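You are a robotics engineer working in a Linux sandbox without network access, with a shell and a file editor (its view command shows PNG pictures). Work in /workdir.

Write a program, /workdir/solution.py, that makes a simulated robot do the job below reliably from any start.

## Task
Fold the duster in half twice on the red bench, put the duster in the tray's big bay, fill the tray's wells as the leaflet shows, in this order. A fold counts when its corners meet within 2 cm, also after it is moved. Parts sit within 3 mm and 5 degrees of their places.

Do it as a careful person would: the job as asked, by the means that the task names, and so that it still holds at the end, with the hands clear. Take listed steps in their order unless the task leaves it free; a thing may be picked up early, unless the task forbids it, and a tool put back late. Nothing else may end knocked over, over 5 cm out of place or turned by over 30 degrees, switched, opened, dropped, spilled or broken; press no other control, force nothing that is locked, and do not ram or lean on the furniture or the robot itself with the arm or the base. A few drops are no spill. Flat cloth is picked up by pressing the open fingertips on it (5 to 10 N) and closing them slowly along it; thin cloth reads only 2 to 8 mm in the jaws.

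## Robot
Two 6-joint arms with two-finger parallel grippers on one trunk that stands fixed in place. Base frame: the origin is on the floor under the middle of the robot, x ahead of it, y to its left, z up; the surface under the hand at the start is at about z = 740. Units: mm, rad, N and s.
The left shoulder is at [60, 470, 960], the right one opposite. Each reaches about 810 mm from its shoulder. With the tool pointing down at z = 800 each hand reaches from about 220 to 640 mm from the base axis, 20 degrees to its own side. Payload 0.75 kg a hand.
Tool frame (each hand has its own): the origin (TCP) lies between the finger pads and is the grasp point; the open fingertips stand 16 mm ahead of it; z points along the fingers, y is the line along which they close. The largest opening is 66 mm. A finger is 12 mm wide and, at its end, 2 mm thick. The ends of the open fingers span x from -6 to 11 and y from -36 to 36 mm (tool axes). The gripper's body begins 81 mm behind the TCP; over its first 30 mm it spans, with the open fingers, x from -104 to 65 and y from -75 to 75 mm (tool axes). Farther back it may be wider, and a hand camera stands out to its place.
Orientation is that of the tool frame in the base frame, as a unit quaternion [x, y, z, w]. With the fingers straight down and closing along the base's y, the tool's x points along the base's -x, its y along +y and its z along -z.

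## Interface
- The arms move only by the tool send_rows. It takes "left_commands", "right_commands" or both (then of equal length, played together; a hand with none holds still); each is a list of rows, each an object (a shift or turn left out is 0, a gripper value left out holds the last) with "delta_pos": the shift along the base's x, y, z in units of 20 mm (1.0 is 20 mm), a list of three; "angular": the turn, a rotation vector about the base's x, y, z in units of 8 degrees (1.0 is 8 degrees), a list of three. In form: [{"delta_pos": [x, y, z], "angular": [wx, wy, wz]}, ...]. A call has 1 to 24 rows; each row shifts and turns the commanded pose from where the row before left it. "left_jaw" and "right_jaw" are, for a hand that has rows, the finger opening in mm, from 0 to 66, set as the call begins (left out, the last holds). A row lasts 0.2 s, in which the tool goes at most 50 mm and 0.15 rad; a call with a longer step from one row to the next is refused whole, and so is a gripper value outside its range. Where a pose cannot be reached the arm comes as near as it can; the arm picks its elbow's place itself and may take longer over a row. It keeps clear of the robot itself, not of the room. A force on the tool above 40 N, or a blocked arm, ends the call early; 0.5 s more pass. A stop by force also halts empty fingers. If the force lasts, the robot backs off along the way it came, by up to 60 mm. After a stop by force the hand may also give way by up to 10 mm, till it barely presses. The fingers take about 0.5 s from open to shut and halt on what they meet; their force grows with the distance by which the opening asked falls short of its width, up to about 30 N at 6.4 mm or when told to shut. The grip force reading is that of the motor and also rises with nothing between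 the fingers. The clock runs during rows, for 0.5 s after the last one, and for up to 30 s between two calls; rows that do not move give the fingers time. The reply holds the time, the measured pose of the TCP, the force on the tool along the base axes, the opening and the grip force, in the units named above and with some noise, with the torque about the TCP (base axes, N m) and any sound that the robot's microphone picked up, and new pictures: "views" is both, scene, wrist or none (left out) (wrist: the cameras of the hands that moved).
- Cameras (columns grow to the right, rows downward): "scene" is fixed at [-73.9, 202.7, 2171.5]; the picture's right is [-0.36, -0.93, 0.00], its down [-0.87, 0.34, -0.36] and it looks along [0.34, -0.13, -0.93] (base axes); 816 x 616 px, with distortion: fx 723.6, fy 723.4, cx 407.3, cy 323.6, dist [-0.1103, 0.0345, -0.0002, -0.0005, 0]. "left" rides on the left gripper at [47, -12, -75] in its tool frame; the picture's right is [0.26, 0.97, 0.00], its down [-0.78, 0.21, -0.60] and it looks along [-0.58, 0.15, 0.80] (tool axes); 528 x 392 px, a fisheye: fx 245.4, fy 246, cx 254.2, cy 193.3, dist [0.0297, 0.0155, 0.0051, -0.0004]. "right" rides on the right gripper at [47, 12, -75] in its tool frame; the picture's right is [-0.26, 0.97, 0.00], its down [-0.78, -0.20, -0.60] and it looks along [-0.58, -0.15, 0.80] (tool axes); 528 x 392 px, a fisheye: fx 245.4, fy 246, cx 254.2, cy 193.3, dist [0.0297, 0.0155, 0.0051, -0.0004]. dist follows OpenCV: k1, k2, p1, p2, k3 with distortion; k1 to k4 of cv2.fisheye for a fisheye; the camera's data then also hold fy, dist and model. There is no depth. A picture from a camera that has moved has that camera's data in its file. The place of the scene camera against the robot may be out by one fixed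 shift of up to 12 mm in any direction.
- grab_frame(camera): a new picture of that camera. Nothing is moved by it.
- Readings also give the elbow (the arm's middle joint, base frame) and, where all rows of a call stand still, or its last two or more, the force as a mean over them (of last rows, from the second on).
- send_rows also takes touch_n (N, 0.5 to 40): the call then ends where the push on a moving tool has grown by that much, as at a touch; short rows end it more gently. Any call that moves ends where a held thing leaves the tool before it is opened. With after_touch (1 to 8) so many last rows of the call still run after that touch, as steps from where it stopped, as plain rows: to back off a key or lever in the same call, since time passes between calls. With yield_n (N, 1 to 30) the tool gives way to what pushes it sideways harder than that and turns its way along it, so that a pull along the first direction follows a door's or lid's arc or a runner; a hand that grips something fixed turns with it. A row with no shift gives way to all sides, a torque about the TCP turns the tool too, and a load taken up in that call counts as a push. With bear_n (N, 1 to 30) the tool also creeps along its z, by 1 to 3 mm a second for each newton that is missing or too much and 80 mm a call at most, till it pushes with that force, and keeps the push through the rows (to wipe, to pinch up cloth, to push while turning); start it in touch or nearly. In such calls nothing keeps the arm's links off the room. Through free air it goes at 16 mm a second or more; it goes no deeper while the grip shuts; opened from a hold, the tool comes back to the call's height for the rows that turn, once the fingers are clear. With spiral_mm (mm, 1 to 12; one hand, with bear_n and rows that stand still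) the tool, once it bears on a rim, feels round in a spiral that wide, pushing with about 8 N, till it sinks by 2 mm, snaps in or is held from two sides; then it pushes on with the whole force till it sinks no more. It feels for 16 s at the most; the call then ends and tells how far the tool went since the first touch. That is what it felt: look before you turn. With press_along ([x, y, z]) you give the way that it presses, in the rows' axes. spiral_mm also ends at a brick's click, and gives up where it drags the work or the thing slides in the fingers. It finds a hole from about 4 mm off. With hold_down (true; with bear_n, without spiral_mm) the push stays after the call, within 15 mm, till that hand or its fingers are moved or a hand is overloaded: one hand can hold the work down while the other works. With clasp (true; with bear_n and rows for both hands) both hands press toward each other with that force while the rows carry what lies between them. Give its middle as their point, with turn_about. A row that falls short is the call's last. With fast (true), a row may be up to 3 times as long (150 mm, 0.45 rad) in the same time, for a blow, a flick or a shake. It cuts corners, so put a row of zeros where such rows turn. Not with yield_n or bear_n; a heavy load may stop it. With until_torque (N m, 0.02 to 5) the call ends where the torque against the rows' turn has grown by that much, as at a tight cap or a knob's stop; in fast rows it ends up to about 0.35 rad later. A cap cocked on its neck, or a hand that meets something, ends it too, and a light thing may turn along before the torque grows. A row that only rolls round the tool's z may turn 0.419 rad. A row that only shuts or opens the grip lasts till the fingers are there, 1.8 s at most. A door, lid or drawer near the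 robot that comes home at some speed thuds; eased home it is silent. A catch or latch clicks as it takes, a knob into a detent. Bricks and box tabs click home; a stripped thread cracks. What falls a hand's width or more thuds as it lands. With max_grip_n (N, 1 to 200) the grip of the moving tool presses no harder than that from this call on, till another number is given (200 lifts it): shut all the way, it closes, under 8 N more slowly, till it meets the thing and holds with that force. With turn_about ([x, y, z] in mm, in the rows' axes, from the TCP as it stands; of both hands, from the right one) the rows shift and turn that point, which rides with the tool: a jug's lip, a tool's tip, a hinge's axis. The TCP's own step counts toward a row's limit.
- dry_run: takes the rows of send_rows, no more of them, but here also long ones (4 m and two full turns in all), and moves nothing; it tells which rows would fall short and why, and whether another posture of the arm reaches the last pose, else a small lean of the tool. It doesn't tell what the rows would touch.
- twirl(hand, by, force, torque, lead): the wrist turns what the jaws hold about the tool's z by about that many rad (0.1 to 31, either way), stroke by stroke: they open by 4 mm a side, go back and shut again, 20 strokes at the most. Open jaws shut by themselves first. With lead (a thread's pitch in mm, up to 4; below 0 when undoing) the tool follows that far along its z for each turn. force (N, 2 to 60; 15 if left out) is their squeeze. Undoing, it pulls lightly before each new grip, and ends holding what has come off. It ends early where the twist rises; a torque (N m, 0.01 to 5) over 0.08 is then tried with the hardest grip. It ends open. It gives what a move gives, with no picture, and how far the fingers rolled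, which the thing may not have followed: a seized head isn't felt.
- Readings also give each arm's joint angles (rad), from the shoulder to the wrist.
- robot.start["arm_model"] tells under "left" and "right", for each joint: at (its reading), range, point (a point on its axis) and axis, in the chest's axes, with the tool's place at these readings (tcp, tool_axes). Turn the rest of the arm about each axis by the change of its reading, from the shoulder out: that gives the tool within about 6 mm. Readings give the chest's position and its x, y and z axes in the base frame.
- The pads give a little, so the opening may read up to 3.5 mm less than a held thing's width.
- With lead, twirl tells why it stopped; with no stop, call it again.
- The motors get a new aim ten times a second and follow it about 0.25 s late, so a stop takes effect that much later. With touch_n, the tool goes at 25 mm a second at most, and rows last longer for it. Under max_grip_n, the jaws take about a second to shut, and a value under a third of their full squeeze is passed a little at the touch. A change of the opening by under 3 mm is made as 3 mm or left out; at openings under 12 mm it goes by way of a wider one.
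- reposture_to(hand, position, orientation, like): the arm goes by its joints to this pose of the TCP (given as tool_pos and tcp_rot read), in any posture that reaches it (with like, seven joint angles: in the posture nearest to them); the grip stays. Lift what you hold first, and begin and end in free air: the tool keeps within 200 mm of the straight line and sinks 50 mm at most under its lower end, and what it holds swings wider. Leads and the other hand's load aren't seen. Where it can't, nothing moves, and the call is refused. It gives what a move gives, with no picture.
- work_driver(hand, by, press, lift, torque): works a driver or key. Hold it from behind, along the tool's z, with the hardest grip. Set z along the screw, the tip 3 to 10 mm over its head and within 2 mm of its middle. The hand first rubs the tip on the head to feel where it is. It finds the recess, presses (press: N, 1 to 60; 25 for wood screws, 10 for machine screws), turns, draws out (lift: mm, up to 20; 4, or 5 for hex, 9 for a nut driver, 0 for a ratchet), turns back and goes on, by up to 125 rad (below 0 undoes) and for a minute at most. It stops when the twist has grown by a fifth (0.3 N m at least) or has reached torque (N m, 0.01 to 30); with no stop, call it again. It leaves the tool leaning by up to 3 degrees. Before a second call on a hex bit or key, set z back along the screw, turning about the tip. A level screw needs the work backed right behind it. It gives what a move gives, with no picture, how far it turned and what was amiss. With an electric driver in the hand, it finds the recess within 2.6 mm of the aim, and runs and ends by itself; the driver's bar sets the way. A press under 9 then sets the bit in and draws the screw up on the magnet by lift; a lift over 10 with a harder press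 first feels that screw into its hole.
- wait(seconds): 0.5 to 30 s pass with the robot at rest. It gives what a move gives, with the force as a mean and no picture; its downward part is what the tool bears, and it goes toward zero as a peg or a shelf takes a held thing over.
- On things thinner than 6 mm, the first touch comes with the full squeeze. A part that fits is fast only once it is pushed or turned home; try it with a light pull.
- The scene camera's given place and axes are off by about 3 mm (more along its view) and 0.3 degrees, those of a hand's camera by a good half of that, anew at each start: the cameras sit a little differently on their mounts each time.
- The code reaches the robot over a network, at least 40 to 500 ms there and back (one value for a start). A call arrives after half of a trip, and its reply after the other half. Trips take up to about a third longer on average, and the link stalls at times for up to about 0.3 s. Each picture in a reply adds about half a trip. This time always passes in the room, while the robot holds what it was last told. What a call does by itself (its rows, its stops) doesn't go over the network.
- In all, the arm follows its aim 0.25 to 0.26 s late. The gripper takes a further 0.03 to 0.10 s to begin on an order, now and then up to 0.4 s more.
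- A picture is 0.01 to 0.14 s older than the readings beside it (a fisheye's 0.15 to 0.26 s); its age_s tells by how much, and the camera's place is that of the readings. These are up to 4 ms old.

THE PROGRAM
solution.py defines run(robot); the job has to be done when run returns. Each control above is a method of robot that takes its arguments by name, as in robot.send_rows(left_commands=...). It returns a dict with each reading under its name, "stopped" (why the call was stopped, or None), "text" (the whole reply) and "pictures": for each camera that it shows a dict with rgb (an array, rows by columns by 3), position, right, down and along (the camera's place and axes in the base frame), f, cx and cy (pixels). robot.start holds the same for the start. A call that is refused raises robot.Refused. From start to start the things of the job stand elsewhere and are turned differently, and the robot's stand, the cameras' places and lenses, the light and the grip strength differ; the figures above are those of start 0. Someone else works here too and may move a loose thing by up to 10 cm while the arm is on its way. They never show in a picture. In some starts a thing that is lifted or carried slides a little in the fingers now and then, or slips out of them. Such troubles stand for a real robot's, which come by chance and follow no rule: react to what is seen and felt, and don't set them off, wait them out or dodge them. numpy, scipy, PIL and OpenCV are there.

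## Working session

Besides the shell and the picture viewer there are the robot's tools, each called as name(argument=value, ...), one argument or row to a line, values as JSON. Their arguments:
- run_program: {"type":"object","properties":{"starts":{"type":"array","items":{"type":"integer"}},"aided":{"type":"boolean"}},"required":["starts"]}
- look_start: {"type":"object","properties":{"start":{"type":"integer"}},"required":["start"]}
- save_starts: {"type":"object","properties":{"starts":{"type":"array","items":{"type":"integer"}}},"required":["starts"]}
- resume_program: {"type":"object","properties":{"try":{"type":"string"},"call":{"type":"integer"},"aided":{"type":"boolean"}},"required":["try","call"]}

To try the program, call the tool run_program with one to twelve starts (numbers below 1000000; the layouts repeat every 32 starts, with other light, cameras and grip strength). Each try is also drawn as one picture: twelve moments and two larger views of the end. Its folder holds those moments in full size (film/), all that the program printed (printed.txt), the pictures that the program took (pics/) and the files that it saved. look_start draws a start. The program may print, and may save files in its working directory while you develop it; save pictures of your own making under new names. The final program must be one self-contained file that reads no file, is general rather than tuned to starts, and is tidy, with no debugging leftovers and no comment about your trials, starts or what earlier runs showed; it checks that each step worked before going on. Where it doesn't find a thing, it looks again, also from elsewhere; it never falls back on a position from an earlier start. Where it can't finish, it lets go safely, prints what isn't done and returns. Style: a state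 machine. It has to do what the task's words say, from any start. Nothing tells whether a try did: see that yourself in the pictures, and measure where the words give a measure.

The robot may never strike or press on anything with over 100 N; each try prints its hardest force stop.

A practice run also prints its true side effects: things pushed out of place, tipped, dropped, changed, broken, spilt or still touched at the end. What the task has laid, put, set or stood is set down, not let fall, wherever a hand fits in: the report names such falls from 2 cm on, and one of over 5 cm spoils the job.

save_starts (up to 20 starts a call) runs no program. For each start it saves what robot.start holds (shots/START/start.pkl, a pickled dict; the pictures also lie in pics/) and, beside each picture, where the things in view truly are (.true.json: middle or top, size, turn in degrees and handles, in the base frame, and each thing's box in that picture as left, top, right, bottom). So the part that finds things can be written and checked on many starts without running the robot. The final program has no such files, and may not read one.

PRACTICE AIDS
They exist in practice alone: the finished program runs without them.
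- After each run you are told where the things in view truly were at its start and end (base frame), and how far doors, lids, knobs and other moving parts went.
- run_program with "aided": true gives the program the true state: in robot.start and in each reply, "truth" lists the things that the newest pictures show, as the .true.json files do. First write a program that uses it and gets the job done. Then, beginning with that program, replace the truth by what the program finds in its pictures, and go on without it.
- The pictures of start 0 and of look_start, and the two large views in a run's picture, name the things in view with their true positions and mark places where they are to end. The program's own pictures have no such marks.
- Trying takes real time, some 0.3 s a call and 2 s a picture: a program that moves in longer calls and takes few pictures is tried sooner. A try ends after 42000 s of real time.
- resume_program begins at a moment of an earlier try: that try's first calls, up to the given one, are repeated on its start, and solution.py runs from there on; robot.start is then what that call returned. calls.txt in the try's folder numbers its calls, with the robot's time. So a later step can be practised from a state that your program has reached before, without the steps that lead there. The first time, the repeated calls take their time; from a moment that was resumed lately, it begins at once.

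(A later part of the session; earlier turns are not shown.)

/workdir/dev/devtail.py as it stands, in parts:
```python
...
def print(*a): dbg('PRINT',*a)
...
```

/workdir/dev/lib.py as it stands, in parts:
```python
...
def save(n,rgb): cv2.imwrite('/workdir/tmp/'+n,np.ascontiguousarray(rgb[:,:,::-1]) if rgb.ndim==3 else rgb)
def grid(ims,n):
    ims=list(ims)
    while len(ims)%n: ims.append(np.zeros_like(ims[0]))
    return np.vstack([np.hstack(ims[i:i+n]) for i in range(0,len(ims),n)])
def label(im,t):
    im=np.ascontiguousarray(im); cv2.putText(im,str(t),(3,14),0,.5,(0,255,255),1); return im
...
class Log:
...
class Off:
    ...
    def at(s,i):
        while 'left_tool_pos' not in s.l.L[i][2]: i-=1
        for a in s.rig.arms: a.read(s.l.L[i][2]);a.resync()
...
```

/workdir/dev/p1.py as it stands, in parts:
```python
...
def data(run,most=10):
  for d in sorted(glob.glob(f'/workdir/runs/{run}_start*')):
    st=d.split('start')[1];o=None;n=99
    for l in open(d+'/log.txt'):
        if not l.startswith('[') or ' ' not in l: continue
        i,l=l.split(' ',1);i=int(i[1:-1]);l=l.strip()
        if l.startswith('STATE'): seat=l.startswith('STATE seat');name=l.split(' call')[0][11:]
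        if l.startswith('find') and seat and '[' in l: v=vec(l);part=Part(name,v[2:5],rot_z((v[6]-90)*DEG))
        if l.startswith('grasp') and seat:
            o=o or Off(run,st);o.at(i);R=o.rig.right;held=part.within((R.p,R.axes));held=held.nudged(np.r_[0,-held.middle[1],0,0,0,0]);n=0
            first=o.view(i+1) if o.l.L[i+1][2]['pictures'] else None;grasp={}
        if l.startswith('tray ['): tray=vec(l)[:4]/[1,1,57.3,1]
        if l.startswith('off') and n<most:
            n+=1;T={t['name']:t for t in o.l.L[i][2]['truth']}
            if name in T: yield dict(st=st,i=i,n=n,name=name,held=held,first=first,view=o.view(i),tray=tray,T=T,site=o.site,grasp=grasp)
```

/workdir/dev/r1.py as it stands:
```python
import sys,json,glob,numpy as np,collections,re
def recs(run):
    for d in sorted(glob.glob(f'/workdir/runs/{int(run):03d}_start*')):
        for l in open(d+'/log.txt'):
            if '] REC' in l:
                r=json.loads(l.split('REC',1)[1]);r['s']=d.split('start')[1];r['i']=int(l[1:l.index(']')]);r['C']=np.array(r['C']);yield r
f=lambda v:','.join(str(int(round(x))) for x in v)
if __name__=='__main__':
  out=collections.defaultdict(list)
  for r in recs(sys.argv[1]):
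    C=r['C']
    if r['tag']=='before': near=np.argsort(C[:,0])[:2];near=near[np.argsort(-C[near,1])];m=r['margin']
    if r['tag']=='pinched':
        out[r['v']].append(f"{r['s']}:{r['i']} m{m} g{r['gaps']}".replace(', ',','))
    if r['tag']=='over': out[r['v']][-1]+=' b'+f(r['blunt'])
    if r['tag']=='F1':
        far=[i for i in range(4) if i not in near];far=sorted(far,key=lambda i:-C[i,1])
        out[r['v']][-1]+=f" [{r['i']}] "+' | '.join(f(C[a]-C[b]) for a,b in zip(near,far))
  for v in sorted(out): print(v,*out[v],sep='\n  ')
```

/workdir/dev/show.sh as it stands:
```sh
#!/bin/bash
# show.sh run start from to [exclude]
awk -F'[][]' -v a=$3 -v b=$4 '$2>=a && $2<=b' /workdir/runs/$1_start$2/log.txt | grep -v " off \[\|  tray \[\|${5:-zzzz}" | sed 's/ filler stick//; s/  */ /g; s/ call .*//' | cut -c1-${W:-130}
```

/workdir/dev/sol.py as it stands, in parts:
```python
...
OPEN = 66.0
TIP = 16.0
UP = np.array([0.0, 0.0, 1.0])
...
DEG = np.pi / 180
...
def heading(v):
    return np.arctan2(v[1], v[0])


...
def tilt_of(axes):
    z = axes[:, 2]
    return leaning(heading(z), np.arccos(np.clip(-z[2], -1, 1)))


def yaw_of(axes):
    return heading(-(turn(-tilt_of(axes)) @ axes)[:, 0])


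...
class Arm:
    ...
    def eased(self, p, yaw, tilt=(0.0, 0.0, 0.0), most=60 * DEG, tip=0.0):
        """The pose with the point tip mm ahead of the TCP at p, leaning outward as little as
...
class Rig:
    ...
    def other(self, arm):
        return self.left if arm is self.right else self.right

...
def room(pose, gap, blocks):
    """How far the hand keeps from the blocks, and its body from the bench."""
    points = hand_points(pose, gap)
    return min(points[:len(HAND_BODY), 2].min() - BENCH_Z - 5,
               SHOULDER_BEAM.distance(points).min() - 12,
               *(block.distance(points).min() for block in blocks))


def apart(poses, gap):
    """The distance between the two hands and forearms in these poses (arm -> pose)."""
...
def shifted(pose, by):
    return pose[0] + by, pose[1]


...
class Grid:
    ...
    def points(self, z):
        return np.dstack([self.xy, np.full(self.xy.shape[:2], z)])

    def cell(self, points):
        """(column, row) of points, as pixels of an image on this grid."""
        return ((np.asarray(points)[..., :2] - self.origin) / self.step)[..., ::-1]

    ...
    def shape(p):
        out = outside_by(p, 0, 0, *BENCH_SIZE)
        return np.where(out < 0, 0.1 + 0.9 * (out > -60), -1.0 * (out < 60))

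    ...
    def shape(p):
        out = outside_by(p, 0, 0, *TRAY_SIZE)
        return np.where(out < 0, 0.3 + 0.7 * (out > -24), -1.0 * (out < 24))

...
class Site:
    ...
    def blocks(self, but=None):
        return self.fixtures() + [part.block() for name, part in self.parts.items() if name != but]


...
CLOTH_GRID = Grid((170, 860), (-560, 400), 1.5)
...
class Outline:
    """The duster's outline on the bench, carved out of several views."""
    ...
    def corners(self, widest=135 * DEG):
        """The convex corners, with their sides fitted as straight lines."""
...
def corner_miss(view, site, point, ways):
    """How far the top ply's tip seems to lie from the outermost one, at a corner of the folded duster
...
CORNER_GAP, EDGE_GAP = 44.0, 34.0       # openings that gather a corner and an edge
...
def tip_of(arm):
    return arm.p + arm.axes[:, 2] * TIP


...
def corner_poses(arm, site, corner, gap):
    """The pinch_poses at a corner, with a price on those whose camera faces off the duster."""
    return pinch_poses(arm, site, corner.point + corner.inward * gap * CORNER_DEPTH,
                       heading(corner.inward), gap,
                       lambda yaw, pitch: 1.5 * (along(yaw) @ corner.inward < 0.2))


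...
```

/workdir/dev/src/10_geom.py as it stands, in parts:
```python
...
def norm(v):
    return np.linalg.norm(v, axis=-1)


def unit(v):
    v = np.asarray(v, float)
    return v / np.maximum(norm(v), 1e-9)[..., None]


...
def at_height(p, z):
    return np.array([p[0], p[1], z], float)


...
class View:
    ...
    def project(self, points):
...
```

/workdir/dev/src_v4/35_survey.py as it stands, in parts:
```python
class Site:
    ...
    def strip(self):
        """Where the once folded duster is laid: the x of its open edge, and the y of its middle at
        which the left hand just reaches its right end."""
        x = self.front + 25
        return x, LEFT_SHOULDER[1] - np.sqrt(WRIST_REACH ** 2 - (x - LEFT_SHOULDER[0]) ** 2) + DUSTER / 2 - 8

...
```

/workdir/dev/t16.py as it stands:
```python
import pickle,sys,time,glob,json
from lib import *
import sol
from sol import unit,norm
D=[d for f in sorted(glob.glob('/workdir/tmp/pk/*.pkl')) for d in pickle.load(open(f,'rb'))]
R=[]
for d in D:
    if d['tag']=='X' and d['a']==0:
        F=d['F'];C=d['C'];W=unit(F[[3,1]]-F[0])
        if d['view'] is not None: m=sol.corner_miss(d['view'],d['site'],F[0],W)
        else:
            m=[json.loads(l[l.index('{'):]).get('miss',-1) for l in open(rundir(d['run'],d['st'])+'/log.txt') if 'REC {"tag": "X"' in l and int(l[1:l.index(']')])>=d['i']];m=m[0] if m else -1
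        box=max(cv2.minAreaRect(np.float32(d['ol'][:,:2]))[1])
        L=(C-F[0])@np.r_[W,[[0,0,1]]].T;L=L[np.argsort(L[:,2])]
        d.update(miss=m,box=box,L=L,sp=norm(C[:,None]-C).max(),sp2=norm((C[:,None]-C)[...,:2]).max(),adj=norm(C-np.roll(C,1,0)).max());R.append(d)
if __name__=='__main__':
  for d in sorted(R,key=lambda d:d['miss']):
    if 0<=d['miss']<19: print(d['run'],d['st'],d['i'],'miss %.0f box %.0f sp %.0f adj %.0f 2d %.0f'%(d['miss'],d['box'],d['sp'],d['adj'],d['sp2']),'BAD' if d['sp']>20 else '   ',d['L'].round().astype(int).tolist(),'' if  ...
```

```bash
cd /workdir/dev; grep -A22 "def unfurl" exp33.py | cut -c1-190; grep -A16 "def nudge" exp30.py | cut -c1-190; W=170 ./show.sh 059 180 299 345 "press\|go \[" ; W=170 ./show.sh 059 186 395 430 "press\|go \["
```

```text
def unfurl(hold,way,ahead):
    global UV
    UV=int(RNG.choice(2))
    if UV: return _un(hold,way,ahead)
    hold.rig.grip(dict.fromkeys(hold.last, 24), rows=5)
    hold.rig.move({arm: [aloft(arm, shifted(pose, UP * 45), 0)] for arm, pose in hold.last.items()}, speed=60)
class Job3(Job):
    STATES={k:(100,v[1]) for k,v in Job.STATES.items()}
    def smooth(s):
        rec('F2',u=UV)
        return Job.smooth(s)
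    def over(s): return s.rig.robot.tt>1150
    def stow(s):
        g=s.rig
        if s.site.floor(s.outline.middle)==BENCH_Z:
            peek(g,s.site,g.left,s.outline,'X')
            F=s.outline.frame();h=int(RNG.choice([6,1]));gap=int(RNG.choice([0,12]))
            try: smooth(g,s.site,F[0],unit(F[0]-F[2]),185,gap,h)
            except Trouble as t: print(t)
            travel(g,{g.right:g.right.rest});peek(g,s.site,g.left,s.outline,'Y',h=h,gap=gap);travel(g,{g.left:g.left.rest})
        if max(s.outline.box())>174 or RNG.random()<.4: return 'done' if s.over() else 'shake_out'
        return Job.stow(s)
    def check_bay(s):
def nudge(rig,site,K,inward,gap,push):
    arm=rig.left
    ch=pinch_poses(arm,site,K+inward*(gap/2-7),heading(inward)+np.pi/2,gap,lambda y,p:6*abs(wrap(y-heading(inward)-np.pi/2,np.pi)))
    if not ch: return dbg('no nudge')
    p,ax=ch[0][1];pose=p+UP*2,turn(leaning(heading(inward),4*DEG))@ax
    travel(rig,{arm:shifted(pose,UP*30)},jaws={arm:gap});press(rig,{arm:pose});rig.look(arm)
    for k,lead in ((.5,4),(1,0)):
        rig.move({arm:[shifted(arm.aim,inward*((push+7)/4+lead))]},jaws={arm:gap-(push+7)*k},free=False,rest=2)
    rig.look(arm);rec('pushed')
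    rig.move({arm:[shifted(pose,inward*(push+7)/2+UP*50)]},speed=50)
class Job3(Job):
    def peek(s,tag,**k):
        g=s.rig;F=s.F;L=g.left;d=unit(F[2]-F[0])
        travel(g,{L:L.eased(F[0]+d*25+UP*75,heading(d),tip=TIP)},jaws={L:OPEN})
        c=CloseLook(g.look(L),s.site,F[0],unit(F[[3,1]]-F[0]));rec(tag,F=F,tip=c.point,**k);return c.point
    def fold_again(s):
        global LET_GO_HEIGHT
[299] miss 5.72 5.75
[299] REC {"tag": "X", "C": [[301.0, 90.0, 741.0], [299.0, 89.0, 750.0], [298.0, 89.0, 751.0], [297.0, 84.0, 741.0]], "F": [[297.3, 90.7, 742.0], [308.5, -68.5, 742.0], [
[299] STATE shake_out None
[299] first grip right [333.4 15.5 742. ] 30
[306] pinched [2.2] [array([330.7, 13.2, 750. ])]
[313] drawn further 10.00 True
[315] TRUTH [[312, -87, 746], [400, 7, 743], [557, 13, 889], [458, -25, 742]] 0.32 [66.] 
[315] nearest corner [316.6 -87.8 742. ] 100.34
[317] close look left [0.5 0.1 0. ] 87
[322] pinched [1.8] [array([334.7, -81.7, 749.9])]
[332] TRUTH [[531, 243, 800], [331, 70, 741], [607, -61, 742], [408, 69, 741]] 0.44 [] 
[332] nearest corner [332.8 72. 742. ] 86.02
[334] close look right [-1.1 -1.8 0. ] 87
[339] pinched [0.0] [array([349.5, 66.9, 751.8])]
[339] PRINT shake_out: the right hand does not hold the duster
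[344] STATE read_duster None
[397] see 0.79 [294. 323.5] [(404, -98, 95), (658, -70, 23), (643, 176, 85), (329, 195, 86)]
[397] frame [[329.0, 192.0], [368.0, -61.0], [659.0, -77.0], [645.0, 187.0]]
[397] TRUTH [[324, 196, 746], [630, 178, 762], [654, -65, 751], [399, -97, 753]] 0.78 [] 
[397] STATE spread None
[397] take side [(np.float64(1.9851400009019526), np.float64(51.948578893682054)), (np.float64(inf), np.float64(-7.930264112166412))] [array([362.8, 196.9, 742. ]), array
[400] edge left [ 0.8 -4.9 0. ]
[400] PRINT spread: the duster's edge is not where it should be
[406] STATE read_duster None
[411] see 0.79 [292.2 323.2] [(403, -97, 99), (656, -71, 16), (644, 174, 86), (328, 193, 83)]
[411] frame [[329.0, 193.0], [368.0, -61.0], [659.0, -75.0], [646.0, 187.0]]
[411] TRUTH [[324, 196, 746], [630, 178, 762], [654, -65, 751], [399, -97, 753]] 0.78 [] 
[411] STATE spread None
[411] take side [(np.float64(2.9725941404839986), np.float64(51.665077391853174)), (np.float64(inf), np.float64(-8.932051020544407))] [array([363. , 197.6, 742. ]), array
[414] edge left [ 0.8 -5.4 0. ]
[414] PRINT spread: the duster's edge is not where it should be
[420] STATE read_duster None
[425] see 0.79 [292.5 323.1] [(402, -97, 103), (656, -72, 16), (644, 176, 85), (328, 194, 83)]
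[425] frame [[329.0, 191.0], [368.0, -62.0], [660.0, -77.0], [645.0, 185.0]]
[425] TRUTH [[324, 196, 746], [630, 178, 762], [654, -65, 751], [399, -97, 753]] 0.78 [] 
[425] STATE spread None
[425] take side [(np.float64(2.0251126371868162), np.float64(52.10161208250338)), (np.float64(inf), np.float64(-8.00138783673708))] [array([362.8, 196. , 742. ]), array([
[428] edge left [ 0.6 -4. 0. ]
[428] PRINT spread: the duster's edge is not where it should be
```

```bash
cd /workdir/dev; grep -h -A14 "def unfold\|def take_apart\|def open_up" src_v[6-9]/*.py | head -50 | cut -c1-150; cat > r27.py <<'E'
from r1 import *
from lib import Log
from numpy.linalg import norm
for n in sys.argv[1:]:
  L=None
  for r in recs(n):
    C=r['C'];t=r['tag']
    if t=='over' and 'gaps' in r: g=r['gaps'];O=C
    if t=='F2': A=C;i0=r['i']
    if t=='W0': B=C;i1=r['i']
    if t=='W1':
        if not L or not L.dir.endswith(r['s']): L=Log(n,r['s'])
        k=np.argmin(A[:,2]+.01*A[:,0]-.01*A[:,1])
        fz=lambda i:[round(L.L[j][2].get('right_mean force',L.L[j][2]['right_ft_force'])[2]) for j in (i-4,i-2)]
        print(n,r['s'],i0,'gaps',g,'moved',f((B-A)[k,:2]),f((C-B)[k,:2]),'hold',fz(i1),fz(r['i']),'sp',round(norm(A[:,None]-A,axis=-1).max()),round(norm(C[:,None]-C,axis=-1).max()))
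E
python3 r27.py 058 059
```

```text
058 166 449 gaps [2.0, 1.7] moved 0,3 1,5 hold [9, 9] [9, 9] sp 29 18
058 166 588 gaps [2.7, 2.0] moved 1,3 0,5 hold [9, 8] [10, 10] sp 51 54
058 167 267 gaps [2.3, 2.7] moved 0,1 -1,2 hold [9, 8] [11, 11] sp 33 30
058 167 755 gaps [2.3, 2.0] moved 1,1 0,10 hold [10, 8] [10, 10] sp 52 48
058 167 908 gaps [2.7, 2.0] moved 1,-6 2,4 hold [11, 11] [11, 12] sp 34 29
058 168 535 gaps [2.0, 4.2] moved 2,-1 -10,-3 hold [10, 10] [9, 8] sp 34 19
058 169 493 gaps [2.0, 2.2] moved -2,1 1,3 hold [11, 13] [11, 10] sp 45 26
058 170 360 gaps [2.1, 3.9] moved -2,2 0,3 hold [9, 9] [11, 11] sp 44 22
058 171 374 gaps [2.7, 2.0] moved 1,-1 -3,-2 hold [12, 13] [9, 9] sp 32 17
058 172 335 gaps [4.3, 2.4] moved 1,-1 -3,-1 hold [10, 10] [10, 9] sp 33 14
058 172 589 gaps [2.4, 2.9] moved 0,0 0,2 hold [9, 10] [10, 10] sp 26 18
058 173 251 gaps [2.7, 2.1] moved 1,-1 -6,-4 hold [10, 7] [12, 13] sp 29 11
058 174 516 gaps [4.3, 2.3] moved 1,0 -3,-1 hold [10, 10] [10, 9] sp 33 26
058 174 732 gaps [2.3, 1.7] moved 2,-3 -1,1 hold [11, 10] [10, 9] sp 30 23
058 175 565 gaps [2.1, 7.3] moved 0,-1 1,3 hold [13, 15] [11, 10] sp 28 30
058 175 782 gaps [2.1, 2.1] moved 4,4 2,61 hold [9, 8] [10, 15] sp 68 77
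058 176 189 gaps [4.9, 2.4] moved 1,-1 3,6 hold [12, 11] [10, 10] sp 28 17
058 177 322 gaps [2.9, 1.9] moved 0,0 -2,0 hold [10, 10] [10, 10] sp 31 22
058 177 542 gaps [2.2, 2.6] moved -1,2 1,2 hold [10, 10] [12, 13] sp 33 13
059 178 288 gaps [2.2, 2.2] moved 0,1 1,2 hold [9, 8] [11, 12] sp 44 40
059 178 874 gaps [1.8, 2.2] moved 0,1 2,5 hold [9, 8] [10, 9] sp 23 21
059 179 575 gaps [2.0, 2.0] moved 0,0 0,0 hold [9, 8] [13, 13] sp 27 24
059 179 799 gaps [3.5, 3.5] moved 1,0 -3,-1 hold [11, 12] [11, 10] sp 26 19
059 180 272 gaps [2.6, 5.5] moved 1,0 0,2 hold [10, 10] [10, 10] sp 20 11
059 180 561 gaps [2.6, 3.3] moved 2,-2 3,5 hold [9, 8] [10, 8] sp 38 26
059 181 268 gaps [6.2, 2.2] moved 0,0 -1,1 hold [10, 11] [9, 10] sp 135 141
059 181 811 gaps [2.4, 3.4] moved 1,2 4,6 hold [10, 10] [9, 8] sp 28 16
059 182 170 gaps [4.0, 2.6] moved -5,19 59,78 hold [13, 15] [10, 13] sp 44 43
059 183 223 gaps [4.1, 2.9] moved -2,1 0,5 hold [9, 8] [11, 10] sp 15 11
059 183 413 gaps [2.3, 2.0] moved 1,-8 -1,-2 hold [11, 11] [10, 10] sp 26 21
059 183 551 gaps [2.3, 2.3] moved 0,-3 -1,-4 hold [10, 10] [10, 10] sp 25 16
059 183 707 gaps [2.3, 2.0] moved 1,-2 -4,-5 hold [10, 9] [10, 11] sp 30 23
059 184 257 gaps [2.9, 2.5] moved -2,1 21,91 hold [10, 8] [9, 10] sp 38 34
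059 184 540 gaps [2.3, 2.8] moved 3,-6 -2,-3 hold [10, 9] [12, 13] sp 35 19
059 185 250 gaps [2.2, 2.0] moved -1,1 -2,0 hold [9, 9] [11, 10] sp 32 18
059 185 411 gaps [2.2, 2.7] moved 1,-2 -2,-4 hold [9, 8] [12, 10] sp 34 27
059 186 259 gaps [2.3, 2.3] moved 0,0 -3,-6 hold [16, 15] [11, 12] sp 31 26
059 186 638 gaps [1.9, 8.2] moved 1,-1 -1,-1 hold [10, 10] [12, 10] sp 32 15
059 187 274 gaps [3.6, 2.8] moved -2,0 -2,-1 hold [9, 9] [10, 9] sp 28 14
059 187 510 gaps [4.4, 2.0] moved 4,1 1,4 hold [10, 8] [9, 8] sp 21 22
059 187 663 gaps [1.6, 1.8] moved 0,-1 -2,0 hold [10, 10] [10, 9] sp 201 198
059 188 215 gaps [2.2, 2.9] moved 0,-1 1,1 hold [13, 13] [10, 10] sp 19 12
059 188 430 gaps [2.6, 2.2] moved 2,5 -4,2 hold [14, 12] [11, 10] sp 37 23
059 189 578 gaps [2.9, 2.2] moved 1,1 -4,-4 hold [10, 10] [9, 9] sp 32 24
```

```bash
cd /workdir/dev; cat > r28.py <<'E'
import glob,sys,re,json,numpy as np
from numpy.linalg import norm
for n in sys.argv[1:]:
 for d in sorted(glob.glob(f'/workdir/runs/{n}_start*')):
    on=0
    for l in open(d+'/log.txt'):
        if 'STATE stow' in l: on=1;o=[n,d[-3:],l.split()[0]]
        if 'TRUTH  [[' in l:
            C=np.array([float(x) for x in re.findall(r'-?\d+\.?\d*',l.split('TRUTH')[1])][:12]).reshape(4,3);sp=round(norm(C[:,None]-C,axis=-1).max())
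            if not on: sp0=sp
        if not on: continue
        if ' scoop [' in l: o.append('yaw '+l.split(',')[1])
        if 'PRINT' in l: o.append('!')
        if '] see' in l: o.append(' '.join(l.split('[(')[0].split()[2:]))
        if '] bay' in l: print(*o,'beyond',l.split()[-1],sp0,'->',sp);on=0
E
python3 r28.py 056 057 058 059
```

```text
056 117 [464] yaw  -159 0.16 [112.4 213.5] beyond -6.30 29 -> 36
056 117 [668] yaw  13 ! 0.22 [162.3 170.2] beyond 413.99 56 -> 39
056 118 [174] yaw  48 0.26 [167.9 170.1] beyond -17.29 21 -> 26
056 118 [443] yaw  46 0.27 [168.7 172.5] beyond -4.59 24 -> 23
056 121 [253] yaw  46 0.27 [168.1 173.6] beyond -6.66 20 -> 17
056 121 [575] yaw  -176 0.19 [130.3 195.5] beyond 3.29 38 -> 50
056 122 [405] yaw  39 0.28 [163.7 188.6] beyond -9.38 23 -> 29
056 123 [357] yaw  45 0.27 [171.8 176.7] beyond -10.11 127 -> 121
057 124 [237] yaw  39 0.27 [167.8 171.9] beyond -9.43 15 -> 17
057 126 [299] yaw  31 0.26 [167.9 174.1] beyond -16.23 13 -> 14
057 127 [238] yaw  46 0.27 [163. 173.5] beyond -3.04 18 -> 13
057 127 [544] yaw  47 0.27 [167.9 174.6] beyond -8.78 26 -> 24
057 128 [227] yaw  40 0.27 [163.7 171. ] beyond -9.35 21 -> 21
057 128 [473] yaw  44 0.27 [167.7 169.1] beyond -5.00 14 -> 15
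057 130 [237] yaw  55 0.27 [164.9 172.8] beyond -0.51 22 -> 20
057 131 [570] yaw  36 0.26 [163. 177.2] beyond -7.80 11 -> 45
057 132 [422] yaw  59 0.27 [169.5 173.5] beyond -10.76 23 -> 23
057 133 [486] yaw  38 0.26 [164.9 170.6] beyond -14.63 40 -> 18
057 155 [304] yaw  50 0.26 [169.3 174.8] beyond -5.89 13 -> 13
057 155 [472] yaw  49 0.27 [165.8 174.5] beyond -10.49 16 -> 19
058 168 [565] yaw  -153 0.19 [133.1 205.1] beyond -1.34 19 -> 36
058 169 [524] yaw  46 0.25 [164.3 171.3] beyond -9.08 26 -> 23
058 171 [403] yaw  47 0.27 [167.9 172.4] beyond -8.42 17 -> 19
058 172 [365] yaw  -145 0.19 [136.7 185.9] beyond -4.04 14 -> 83
058 172 [618] yaw  42 0.27 [168.9 171.5] beyond -5.69 18 -> 20
058 173 [281] yaw  39 0.26 [163. 171.6] beyond -8.37 11 -> 12
058 176 [220] yaw  35 0.27 [168.3 169.6] beyond -7.85 17 -> 17
058 177 [572] yaw  37 0.26 [168.5 174.5] beyond -10.99 13 -> 15
059 178 [901] yaw  38 0.27 [164.7 175.3] beyond -9.18 21 -> 19
059 179 [601] yaw  48 ! 0.06 [ 93.8 154.1] beyond 214.05 24 -> 26
059 179 [825] yaw  38 0.25 [163.1 173.2] beyond -9.44 19 -> 19
059 180 [587] yaw  -155 0.16 [134.2 173.4] beyond 6.19 26 -> 44
059 181 [837] yaw  35 0.26 [168.9 172.1] beyond -12.42 16 -> 17
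059 182 [197] yaw  -161 0.19 [139.3 198.7] beyond 7.03 43 -> 55
059 183 [734] yaw  -145 0.16 [147.5 180.6] beyond -4.78 23 -> 26
059 184 [284] yaw  -156 0.18 [147.6 176.9] beyond 6.58 34 -> 62
059 186 [664] yaw  39 0.26 [160.6 166.5] beyond -19.34 15 -> 15
059 188 [458] yaw  48 ! 0.21 [154.8 164.3] beyond 316.20 23 -> 26
```

```bash
cd /workdir/dev; cat > t18.py <<'E'
from t16 import *
ims=[]
for d in D:
    if d['tag']=='near' and d['a']==0 and d['view'] is not None:
        F=d['F'];C=d['C'];W=unit(F[[3,1]]-F[0]);sp=norm(C[:,None]-C).max();P=sol.at_height(F[0],750)
        if norm(C.mean(0)-F[0])>60: continue
        m=sol.corner_miss(d['view'],d['site'],P,W)
        v=d['view'];c=np.ravel(v.project(P))[:2];im=cv2.getRectSubPix(v.rgb,(130,110),(float(c[0]),float(c[1])+15))
        im=np.uint8(np.clip(cv2.resize(im,None,fx=2,fy=2,interpolation=cv2.INTER_CUBIC)*1.2,0,255))
        ims.append((sp,label(im,f"{d['run']} {d['st']} m{m:.0f} sp{sp:.0f}")));print(d['run'],d['st'],d['i'],round(min(m,99)),round(sp),end=' | ')
save('a.png',grid([i for _,i in sorted(ims,key=lambda x:x[0])],6))
E
python3 t18.py
```

```text
055 100 425 17 20 | 055 105 502 19 22 | 055 106 281 17 23 | 055 106 476 32 26 | 055 106 762 42 23 | 055 107 584 29 19 | 055 107 751 15 21 | 055 108 415 35 34 | 055 111 294 30 36 | 055 111 513 32 24 | 056 117 505 33 36 | 056 121 290 14 17 | 056 121 612 19 50 | 056 122 442 18 29 | 056 123 395 99 121 | 057 124 268 19 17 | 057 127 268 16 13 | 057 127 572 22 24 | 057 128 257 20 21 | 057 131 600 7 45 | 057 132 454 15 23 | 057 133 516 24 18 | 057 155 334 15 13 | 057 155 502 14 19 | 
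```

View /workdir/tmp/a.png

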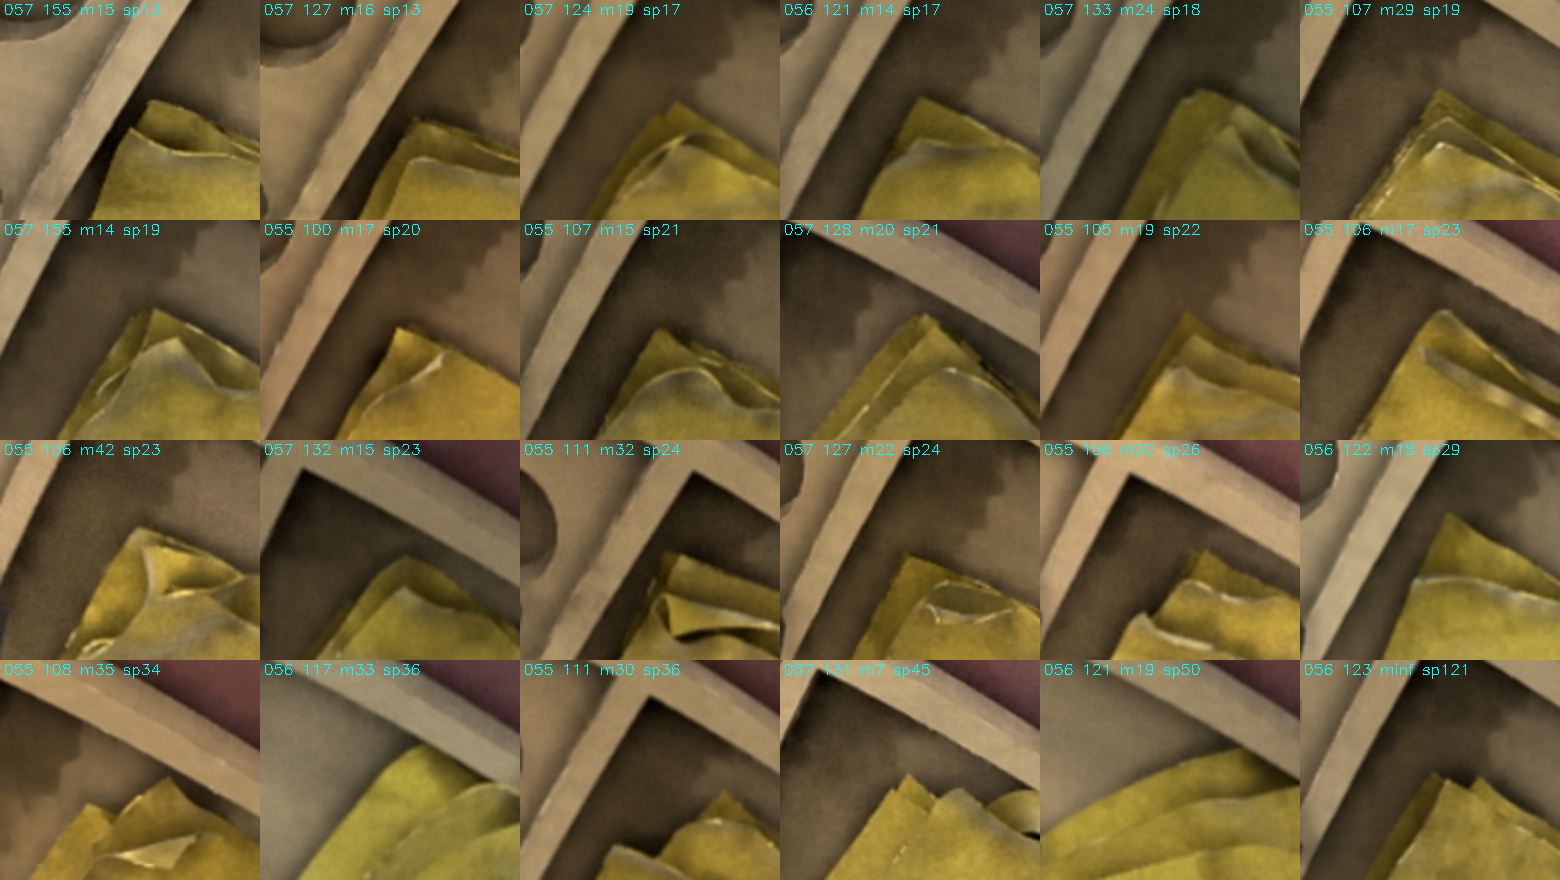

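```bash
cd /workdir/dev; W=200 ./show.sh 057 131 555 600 "press\|go \[" | grep -v frame
```

```text
[557] REC {"tag": "W0", "C": [[296.0, 87.0, 741.0], [299.0, 82.0, 762.0], [309.0, 99.0, 765.0], [292.0, 82.0, 746.0]], "x": 0}
[564] REC {"tag": "W1", "C": [[293.0, 87.0, 741.0], [299.0, 102.0, 750.0], [324.0, 111.0, 756.0], [289.0, 81.0, 744.0]], "x": 0}
[564] STATE check_packet None
[570] see 0.26 [162.9 171.5] [(286, -55, 89), (435, -71, 97), (446, 96, 79), (321, 112, 128)]
[570] TRUTH [[293, 87, 741], [299, 102, 750], [324, 111, 756], [289, 81, 744]] 0.27 [18. 42. 8. 27. 24. 48.] 
[570] STATE stow None
[576] REC {"tag": "X", "C": [[293.0, 87.0, 741.0], [299.0, 102.0, 750.0], [324.0, 111.0, 756.0], [289.0, 81.0, 744.0]], "F": [[295.7, 120.3, 742.0], [285.9, -56.7, 742.0], [438.2, -74.6, 742.0], [453.
[584] scoop [('r', 36, 3, array([-0.7, -0.4, -0.2]), array([-4., -5., 10.]), '')]
[588] squeeze [2.2]
[589] scooped [2.2] [array([417. , -51.9, 752.3])]
[589] REC {"tag": "Xs", "C": [[292.0, 89.0, 741.0], [299.0, 103.0, 750.0], [324.0, 111.0, 756.0], [288.0, 84.0, 744.0]], "v": 1, "g": 2.2}
[593] STATE check_bay None
[598] see 0.26 [163. 177.2] [(450, -448, 111), (603, -477, 98), (620, -312, 62), (593, -323, 55), (543, -305, 118), (460, -315, 108)]
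[598] TRUTH [[459, -319, 749], [471, -310, 762], [495, -307, 772], [457, -323, 753]] 0.26 [20. 44. 6. 26. 21. 45.] 
[598] bay -7.80
[600] REC {"tag": "near", "C": [[459.0, -319.0, 749.0], [471.0, -310.0, 762.0], [495.0, -307.0, 772.0], [457.0, -323.0, 753.0]], "F": [[459.1, -308.3, 754.0], [451.0, -457.3, 754.0], [614.2, -474.1, 7
```

```bash
cd /workdir/dev; cat > r29.py <<'E'
import sys,glob,re,json,numpy as np
from numpy.linalg import norm
f=lambda v:','.join('%3d'%int(round(x)) for x in v)
num=lambda s:[float(x) for x in re.findall(r'-?\d+\.?\d*',s)]
R=[]
for n in sys.argv[1:]:
 for d in sorted(glob.glob(f'/workdir/runs/{n}_start*')):
    on=0
    for l in open(d+'/log.txt'):
        if l[0]!='[': continue
        t=l[l.index(']')+1:].strip();i=int(l[1:l.index(']')])
        if t.startswith('go'): g=np.array(num(t)).reshape(2,6)
        if t.startswith('pinched') and on: p=num(t);r['gap']=p[:2];r['pt']=np.array(p[2:]).reshape(2,3)
        if t.startswith('REC'):
            q=json.loads(t[4:]);C=np.array(q['C'])
            if q['tag']=='before':
                near=np.argsort(C[:,0])[:2];near=near[np.argsort(-C[near,1])];far=sorted([k for k in range(4) if k not in near],key=lambda k:-C[k,1])
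                r=dict(n=n,s=d[-3:],i=i,B=C[near],O=[],E=[],G=[]);on=1
            if q['tag']=='over' and on: r['O'].append(C[far]);r['E'].append(np.array(q['ends']));r['H']=C[near];r['G'].append(g)
            if q['tag']=='laid' and on: r.update(T=C[far],U=C[near],g=g,j=i);R.append(r);on=0
if __name__=='__main__':
 A=[]
 for r in R:
    o=[];a=[]
    for k in (0,1):
        m=[1,1-2*k]
        e=[(r['U']-r['T'])[k,:2]*m,(r['E'][1]-r['O'][1])[k,:2]*m,(r['T']-r['O'][1])[k,:2]*m,(r['g'][k,1:3]-r['E'][1][k,:2])*m,(r['U'][k,:2]-r['g'][k,1:3])*m,(r['B'][k,:2]-r['pt'][k,:2])*m]
        o.append(' '.join(f(x) for x in e)+' g%.1f'%r['gap'][k]);a.append(e)
    A.append(a)
    if r['n']==sys.argv[-1]: print(r['s'],r['j'],' | '.join(o))
 A=np.array(A);np.set_printoptions(precision=1,suppress=True,linewidth=200)
 print('err, seen-true, tail moved, tip-seen, top-tip, corner-tip at pinch (y outward)')
 for k in (0,1): print(np.median(A[:,k],0).ravel(),'\n',A[:,k].std(0).ravel())
 print(np.median([r['g'] for r in R],0))
E
python3 r29.py 058 059
```

```text
Traceback (most recent call last):
  File "/workdir/dev/r29.py", line 13, in <module>
    if t.startswith('pinched') and on: p=num(t);r['gap']=p[:2];r['pt']=np.array(p[2:]).reshape(2,3)
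                                                                       ~~~~~~~~~~~~~~~~~~~~~~~^^^^^
ValueError: cannot reshape array of size 2 into shape (2,3)
```

```bash
cd /workdir/dev; sed -i "s/        if t.startswith('go'): /        if t.startswith('STATE'): on=0\n        if t.startswith('go'): /" r29.py; python3 r29.py 058 059
```

```text
178 252   3, -2  -7, -5  -8,  0  20,-34 -18, 37  -4, 38 g2.2 |   0,  0  -7,  2   0,  0  25,-40 -18, 38 -13, 30 g1.8
178 712   5,-22  -6, -4  -9,  2  20,-33 -18, 17  -5, 43 g1.8 |   5, -1  -8,  2   0, -2  25,-38 -12, 33  -8, 35 g2.2
178 838  -5, -6  -5, -5   0,  1  20,-30 -20, 30  -9, 39 g1.8 |   5,-12 -10,  1  -1,  1  25,-37 -11, 25  -6, 36 g1.4
179 411   6, -1   1, -2  -9,  1  21,-30 -25, 33 -15, 36 g1.8 | -11,  0   2,  2   1, -1  25,-39 -37, 36 -17, 35 g1.8
179 538   4, -2   1, -4 -10,  0  21,-30 -28, 32 -12, 37 g1.8 | -12,  7   1,  6   0, -2  25,-36 -38, 35 -21, 35 g1.8
179 763  -2, 11   4,  2  -2,  0  17,-27 -25, 36  -8, 38 g2.0 |  10,-12   2, -3  -3,  5  29,-28 -24, 24  -7, 34 g1.8
180 158   9,  2   4,  0 -13,  2  21,-28 -29, 32   1, 38 g1.5 | -20,-10  -3, -4   2, -1  22,-37 -37, 30 -21, 35 g1.8
180 225   5,  2   3,  1 -11,  0  20,-35 -29, 36 -20, 36 g2.2 |  -4, -5  -2, -3  -1,  1  25,-36 -28, 35 -14, 38 g1.5
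180 530   1, -7  -2, -3  -8,  3  19,-31 -24, 30 -15, 36 g1.8 |  -1,  0   3, -2  -1,  0  25,-34 -30, 36 -14, 38 g1.5
181 220   8, -2   7, -4 -11,  2  22,-34 -32, 37 -13, 39 g1.9 |   4, -6   4,  2  -2, -2  23,-40 -25, 31 -17, 32 g2.2
181 496  -4,  2   6, -3  -2,  2  22,-29 -34, 36 -21, 38 g1.9 |   4,-12   1,  2  -1,  1  23,-38 -21, 25 -13, 32 g2.2
181 578   1, -1   7, -4  -5,  0  21,-30 -32, 32 -22, 42 g2.2 | -16, -8   4,  3   0,  0  24,-38 -44, 27 -19, 31 g1.9
181 721  -4, -3   8, -5  -2, -1  23,-31 -37, 32 -17, 39 g1.9 | -12,-14   4,  1   0,  0  21,-39 -37, 24 -20, 31 g2.2
181 777   4,  6   6, -4  -7, -2  19,-30 -28, 38 -22, 38 g2.2 |   4, -1   3,  2  -3,  0  27,-37 -29, 34 -14, 35 g1.7
182 135   2, -5  -2, -1  -4,  1  20,-31 -21, 28 -10, 37 g1.7 |  -4, -6   0, -1   0,  1  25,-39 -29, 35  -7, 36 g2.0
182 500 -12, -8  -2,  0  -2,  2  20,-31 -32, 25 -25, 33 g2.0 | -18,-21  -2, -3   0, -1  27,-36 -43, 17  -7, 38 g1.7
182 628   2, -8   0,  1  -9,  2  20,-34 -27, 27 -12, 33 g1.7 |   2, -1  -1, -2   0,  0  26,-38 -23, 39  -9, 37 g9.2
183 189   6, -1   6, -5 -10, -1  23,-33 -33, 36 -14, 41 g2.0 |   0, -2   3,  2   0,  0  25,-42 -28, 38 -13, 32 g2.0
183 379   1, -6   6, -4  -9,  1  17,-35 -31, 34 -20, 40 g1.8 |   4, -5   1,  1   0,  1  29,-35 -26, 30 -10, 35 g1.6
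183 518   5, -3   6, -4 -10,  2  21,-34 -32, 37 -18, 38 g1.6 |  -1, -1   2,  1  -1, -2  25,-39 -29, 35 -14, 36 g2.2
183 661   1, -4   7, -4  -9, -1  18,-33 -33, 32 -17, 43 g1.8 |  17,-14   1,  0  -1,  1  31,-36 -16, 22 -15, 34 g1.6
184 226   6, -4  -8,  6  -9,  0  22,-31 -17, 21  -6, 28 g1.8 | -12,-12  -7, -9   0, -1  21,-44 -26, 40  -9, 47 g1.8
184 503  11, -3  -9,  4 -13,  4  20,-29 -13, 26  -5, 27 g1.9 |   1,  1 -12, -9  -7, -1  24,-37 -19, 46  -5, 44 g1.9
185 219   9,  0   1, -1 -11,  1  22,-29 -25, 31 -11, 35 g1.6 |   7, -1  -1, -1   0, -1  23,-38 -15, 37  -6, 37 g1.8
185 378   5,  2  -1, -2 -11,  4  20,-31 -25, 39   0, 40 g1.6 |   0,  0  -4, -1  -1, -1  28,-36 -25, 36  -7, 33 g1.6
186 228   4,  5   3, -4  -4, -1  22,-31 -25, 39 -15, 39 g1.5 | -10,-12   4,  3   0,  1  22,-40 -36, 26  -7, 35 g1.7
186 590  -9, -9   2, -4  -3,  1  19,-33 -33, 29 -11, 40 g2.1 |   2,-14   3, -3   0,  0  25,-37 -26, 26 -21, 34 g2.1
187 243   0, -3   6,  0  -4,  2  21,-33 -31, 32 -13, 36 g1.8 |  -5, -4   6, -2   0,  0  26,-37 -37, 35 -19, 39 g2.0
187 475   1,  4   5, -1  -9,  2  22,-27 -35, 34 -15, 37 g2.2 | -11, -8  -1, -4  -2,  2  26,-31 -38, 29 -18, 39 g1.8
187 629   3, -2   6,  1  -8,  3  18,-34 -29, 34 -15, 38 g2.0 |  -1, -1   4, -2   1,  0  28,-36 -32, 38 -14, 38 g1.6
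188 182  -6, -5   6, -2  -1,  0  20,-32 -33, 29 -26, 35 g2.2 |   3, -3   3, -2  -1,  0  26,-37 -27, 36 -12, 38 g1.6
188 395   2,  0   5, -4  -7,  2  21,-28 -31, 34 -18, 41 g1.6 |  -9, -6   0, -2  -1,  0  26,-34 -36, 30 -18, 36 g2.2
188 728   6, -3   6, -4  -9, -3  18,-30 -27, 28 -22, 37 g1.9 |  15,-15   2, -5 -16,  5  27,-35 -30, 30  -5, 38 g1.9
189 225   5,  0  -2, -2  -3,  0  18,-33 -14, 35  -4, 35 g1.8 |  -6,-11  -1, -2   0,  0  25,-39 -30, 30  -8, 34 g1.8
189 485  12,  1  -3,  0  -5,  1  22,-32 -12, 34  -2, 36 g1.8 |   0, -1  -3, -2   0,  0  25,-36 -22, 36  -8, 35 g2.2
189 542   1, -8   0, -1  -4,  1  22,-36 -24, 30 -10, 35 g2.5 |  12, -9  -4, -1  -5,  0  28,-39 -17, 31 -11, 34 g2.2
189 682  11,  2  -1, -1  -2,  0  17,-28  -7, 31  -9, 34 g1.8 | -16,-10  -4, -3   0,  0  28,-34 -40, 27  -8, 35 g1.8
err, seen-true, tail moved, tip-seen, top-tip, corner-tip at pinch (y outward)
[  3.5  -2.    0.7  -1.3  -4.    1.   21.4 -31.  -25.   32.5 -12.1  36.9] 
 [6.1 5.8 4.3 2.5 3.7 1.5 2.5 2.6 6.8 5.6 7.2 3.1]
[ -4.   -6.    0.4  -1.5   0.    0.   24.5 -37.3 -28.5  33.  -13.2  35.5] 
 [8.5 5.4 3.9 2.8 2.8 1.3 2.6 2.8 8.1 5.1 4.8 2.9]
[[  1.8 337.  196.  770.  -87.    7. ]
 [  1.8 347.  -40.  771.5  93.   16. ]]
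```

```bash
cd /workdir/dev; sed -n '/^class Site/,/^def /p' src/30_world.py; cat > t19.py <<'E'
import sys,re,glob
from lib import *
import sol
from sol import *
def shell(P):
    O=Outline.__new__(Outline);O.points=P;O.middle=P.mean(0);m=np.zeros(CLOTH_GRID.points(0).shape[:2],np.uint8)
    cv2.fillPoly(m,[np.int32(CLOTH_GRID.cell(P).round())],1);O.mask=m;O.bare=1-m;O.area=m.sum()*2.25;return O
num=lambda s:[float(x) for x in re.findall(r'-?\d+\.?\d*',s)]
cases=[]
for run in ('058','059'):
 for d in sorted(glob.glob(f'/workdir/runs/{run}_start*')):
    st=d.split('start')[-1]
    for l in open(d+'/log.txt'):
        if l[0]!='[': continue
        i=int(l[1:l.index(']')]);t=l[l.index(']')+1:].strip()
        if t.startswith('first grip'): n=0
        if t.startswith('nearest'): n+=1;p=np.array(num(t)[:3])
        if t.startswith('PRINT shake') and 'get at' in t: cases.append((run,st,i,n,p,'left' if 'left' in t else 'right'))
if __name__=='__main__':
 for run,st,i,n,p,h in cases:
    try:o=Off(run,st)
    except FileNotFoundError: continue
    o.at(i);arm=getattr(o.rig,h);other=o.rig.other(arm)
    O=shell([s for s in o.l.S if s[2]=='outline' and s[0]<=i][-1][3]);c=min(O.corners(170*DEG),key=lambda c:norm(c.point-p))
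    ch=corner_poses(arm,o.site,c,CORNER_GAP)
    def best(op): return max([min(apart({arm:shifted(q,UP*r),other:op},OPEN) for r in(0,50,100)) for _,q in ch],default=-99)
    t=tip_of(other);alt=[]
    for dv in ([0,0,-90],[40,0,-90],[0,60*other.side,-80],[30,90*other.side,-60]):
        q=other.eased(t+dv,yaw_of(other.axes),most=80*DEG,tip=TIP)
        alt.append((round(best(q)),round(room(q,10,o.site.blocks()))) if q and n==1 else None)
    print(run,st,i,n,h,'lane',round(o.site.lane),p[:2].round(),'in',round(heading(c.inward)/DEG),'holder',t.round(),round(yaw_of(other.axes)/DEG),round(norm(tilt_of(other.axes))/DEG),'poses',len(ch),'apart',round(best(other.aim)),alt)
E
python3 t19.py
```

```text
058 166 207 1 left lane 45 [488. -67.] in 15 holder [588. -38. 893.] -19 26 poses 6 apart -18 [(-20, 33), (-11, 24), (-2, 26), (32, 17)]
058 166 233 1 right lane 45 [502.  67.] in 5 holder [587. 100. 893.] -95 16 poses 2 apart -13 [(-13, 96), (0, 93), (-4, 107), (15, 141)]
058 166 663 2 left lane 45 [432. -44.] in 23 holder [531. -70. 798.] 90 9 poses 42 apart -5 [None, None, None, None]
058 168 303 1 left lane 45 [428. -43.] in -6 holder [587. -35. 892.] 31 29 poses 33 apart 18 [(16, 49), (34, 42), (35, 39), (74, 28)]
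058 168 349 2 right lane 45 [415. 137.] in -38 holder [531. 191. 796.] -90 0 poses 1 apart 11 [None, None, None, None]
058 169 166 1 left lane 45 [512. -58.] in -21 holder [657. -38. 892.] 2 41 poses 1 apart -10 [(-10, 70), None, (5, 78), (44, 66)]
058 169 315 2 right lane 45 [422. 196.] in -37 holder [597. 202. 796.] -89 4 poses 0 apart -99 [None, None, None, None]
058 170 507 2 right lane 45 [448.  98.] in -7 holder [534. 174. 795.] -90 0 poses 5 apart 10 [None, None, None, None]
058 172 435 1 left lane 45 [446. -61.] in 9 holder [589. -38. 893.] -60 26 poses 16 apart 2 [(3, 57), (20, 34), (28, 58), (67, 33)]
058 177 381 2 right lane 45 [420. 141.] in -17 holder [533. 221. 793.] -90 0 poses 0 apart -99 [None, None, None, None]
059 178 557 2 right lane 45 [374. 186.] in -52 holder [541. 190. 794.] -90 1 poses 0 apart -99 [None, None, None, None]
059 179 172 1 left lane 45 [360. -79.] in 6 holder [589. -39. 891.] -169 28 poses 52 apart 13 [(22, 64), (46, 52), (47, 67), (87, 52)]
059 179 197 1 left lane 45 [413. -85.] in 10 holder [587. -39. 888.] -72 28 poses 17 apart 12 [(12, 59), (29, 41), (38, 65), (76, 41)]
059 179 657 2 left lane 45 [441. -64.] in 28 holder [531. -92. 799.] 90 5 poses 29 apart -8 [None, None, None, None]
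059 181 309 1 left lane 45 [465. -50.] in -6 holder [608. -40. 890.] -53 31 poses 19 apart 2 [(1, 83), (20, 65), (32, 75), (71, 64)]
059 181 366 1 left lane 45 [471.  -1.] in -18 holder [610. -37. 893.] 0 31 poses 40 apart 16 [(13, 81), (40, 66), (50, 64), (87, 59)]
059 181 406 1 left lane 45 [462. -43.] in 33 holder [610. -35. 896.] 51 31 poses 31 apart 5 [(6, 89), (32, 67), (40, 77), (79, 70)]
059 182 241 1 left lane 45 [495. -26.] in 2 holder [586. -38. 892.] -9 26 poses 20 apart -10 [(-12, 35), (3, 23), (15, 24), (51, 22)]
059 182 266 1 left lane 45 [663. -80.] in -10 holder [584. -38. 890.] 17 26 poses 0 apart -99 [(-99, 38), (-99, 35), (-99, 29), (-99, 20)]
059 182 292 1 left lane 45 [636. -99.] in 23 holder [587. -38. 882.] 26 26 poses 0 apart -99 [(-99, 44), (-99, 37), (-99, 24), (-99, 19)]
059 182 318 1 left lane 45 [580. -70.] in 9 holder [590. -37. 889.] 34 26 poses 0 apart -99 [(-99, 49), (-99, 40), (-99, 34), (-99, 25)]
059 182 374 1 left lane 45 [580. -29.] in -58 holder [586. -36. 889.] -1 25 poses 0 apart -99 [(-99, 42), (-99, 24), (-99, 23), (-99, 21)]
059 184 337 1 left lane 45 [474.  -2.] in -28 holder [588. -37. 892.] 131 26 poses 42 apart -10 [(-16, 58), (-14, 34), (-12, 58), (14, 33)]
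059 185 289 1 left lane 45 [428. -86.] in 38 holder [587. -36. 893.] 43 26 poses 15 apart 16 [(8, 56), (24, 38), (27, 41), (64, 30)]
059 185 470 2 right lane 45 [442. 153.] in -6 holder [533. 232. 794.] -90 0 poses 0 apart -99 [None, None, None, None]
059 185 509 2 left lane 45 [436. -47.] in 15 holder [535. -49. 800.] 90 13 poses 33 apart -15 [None, None, None, None]
059 185 617 1 left lane 45 [470.   7.] in -12 holder [586. -35. 892.] 51 26 poses 48 apart 1 [(0, 59), (26, 37), (39, 51), (78, 38)]
059 186 131 2 right lane 45 [423. 200.] in -51 holder [533. 173. 796.] -90 2 poses 0 apart -99 [None, None, None, None]
059 187 333 2 right lane 45 [434. 161.] in -26 holder [533. 228. 794.] -90 1 poses 0 apart -99 [None, None, None, None]
059 188 540 1 right lane 45 [424. 139.] in -29 holder [588. 101. 891.] 7 16 poses 0 apart -99 [(-99, 75), (-99, 59), (-99, 73), (-99, 100)]
059 188 565 1 left lane 45 [525. -30.] in -8 holder [587. -38. 885.] 17 26 poses 6 apart -18 [(-19, 44), (-18, 35), (-7, 24), (28, 21)]
059 189 374 2 right lane 45 [428. 162.] in -46 holder [533. 227. 795.] -90 0 poses 0 apart -99 [None, None, None, None]
059 189 397 1 left lane 45 [585.  47.] in -45 holder [589. -36. 891.] 88 26 poses 8 apart -6 [(-12, 52), (-13, 34), (-4, 59), (20, 38)]
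```

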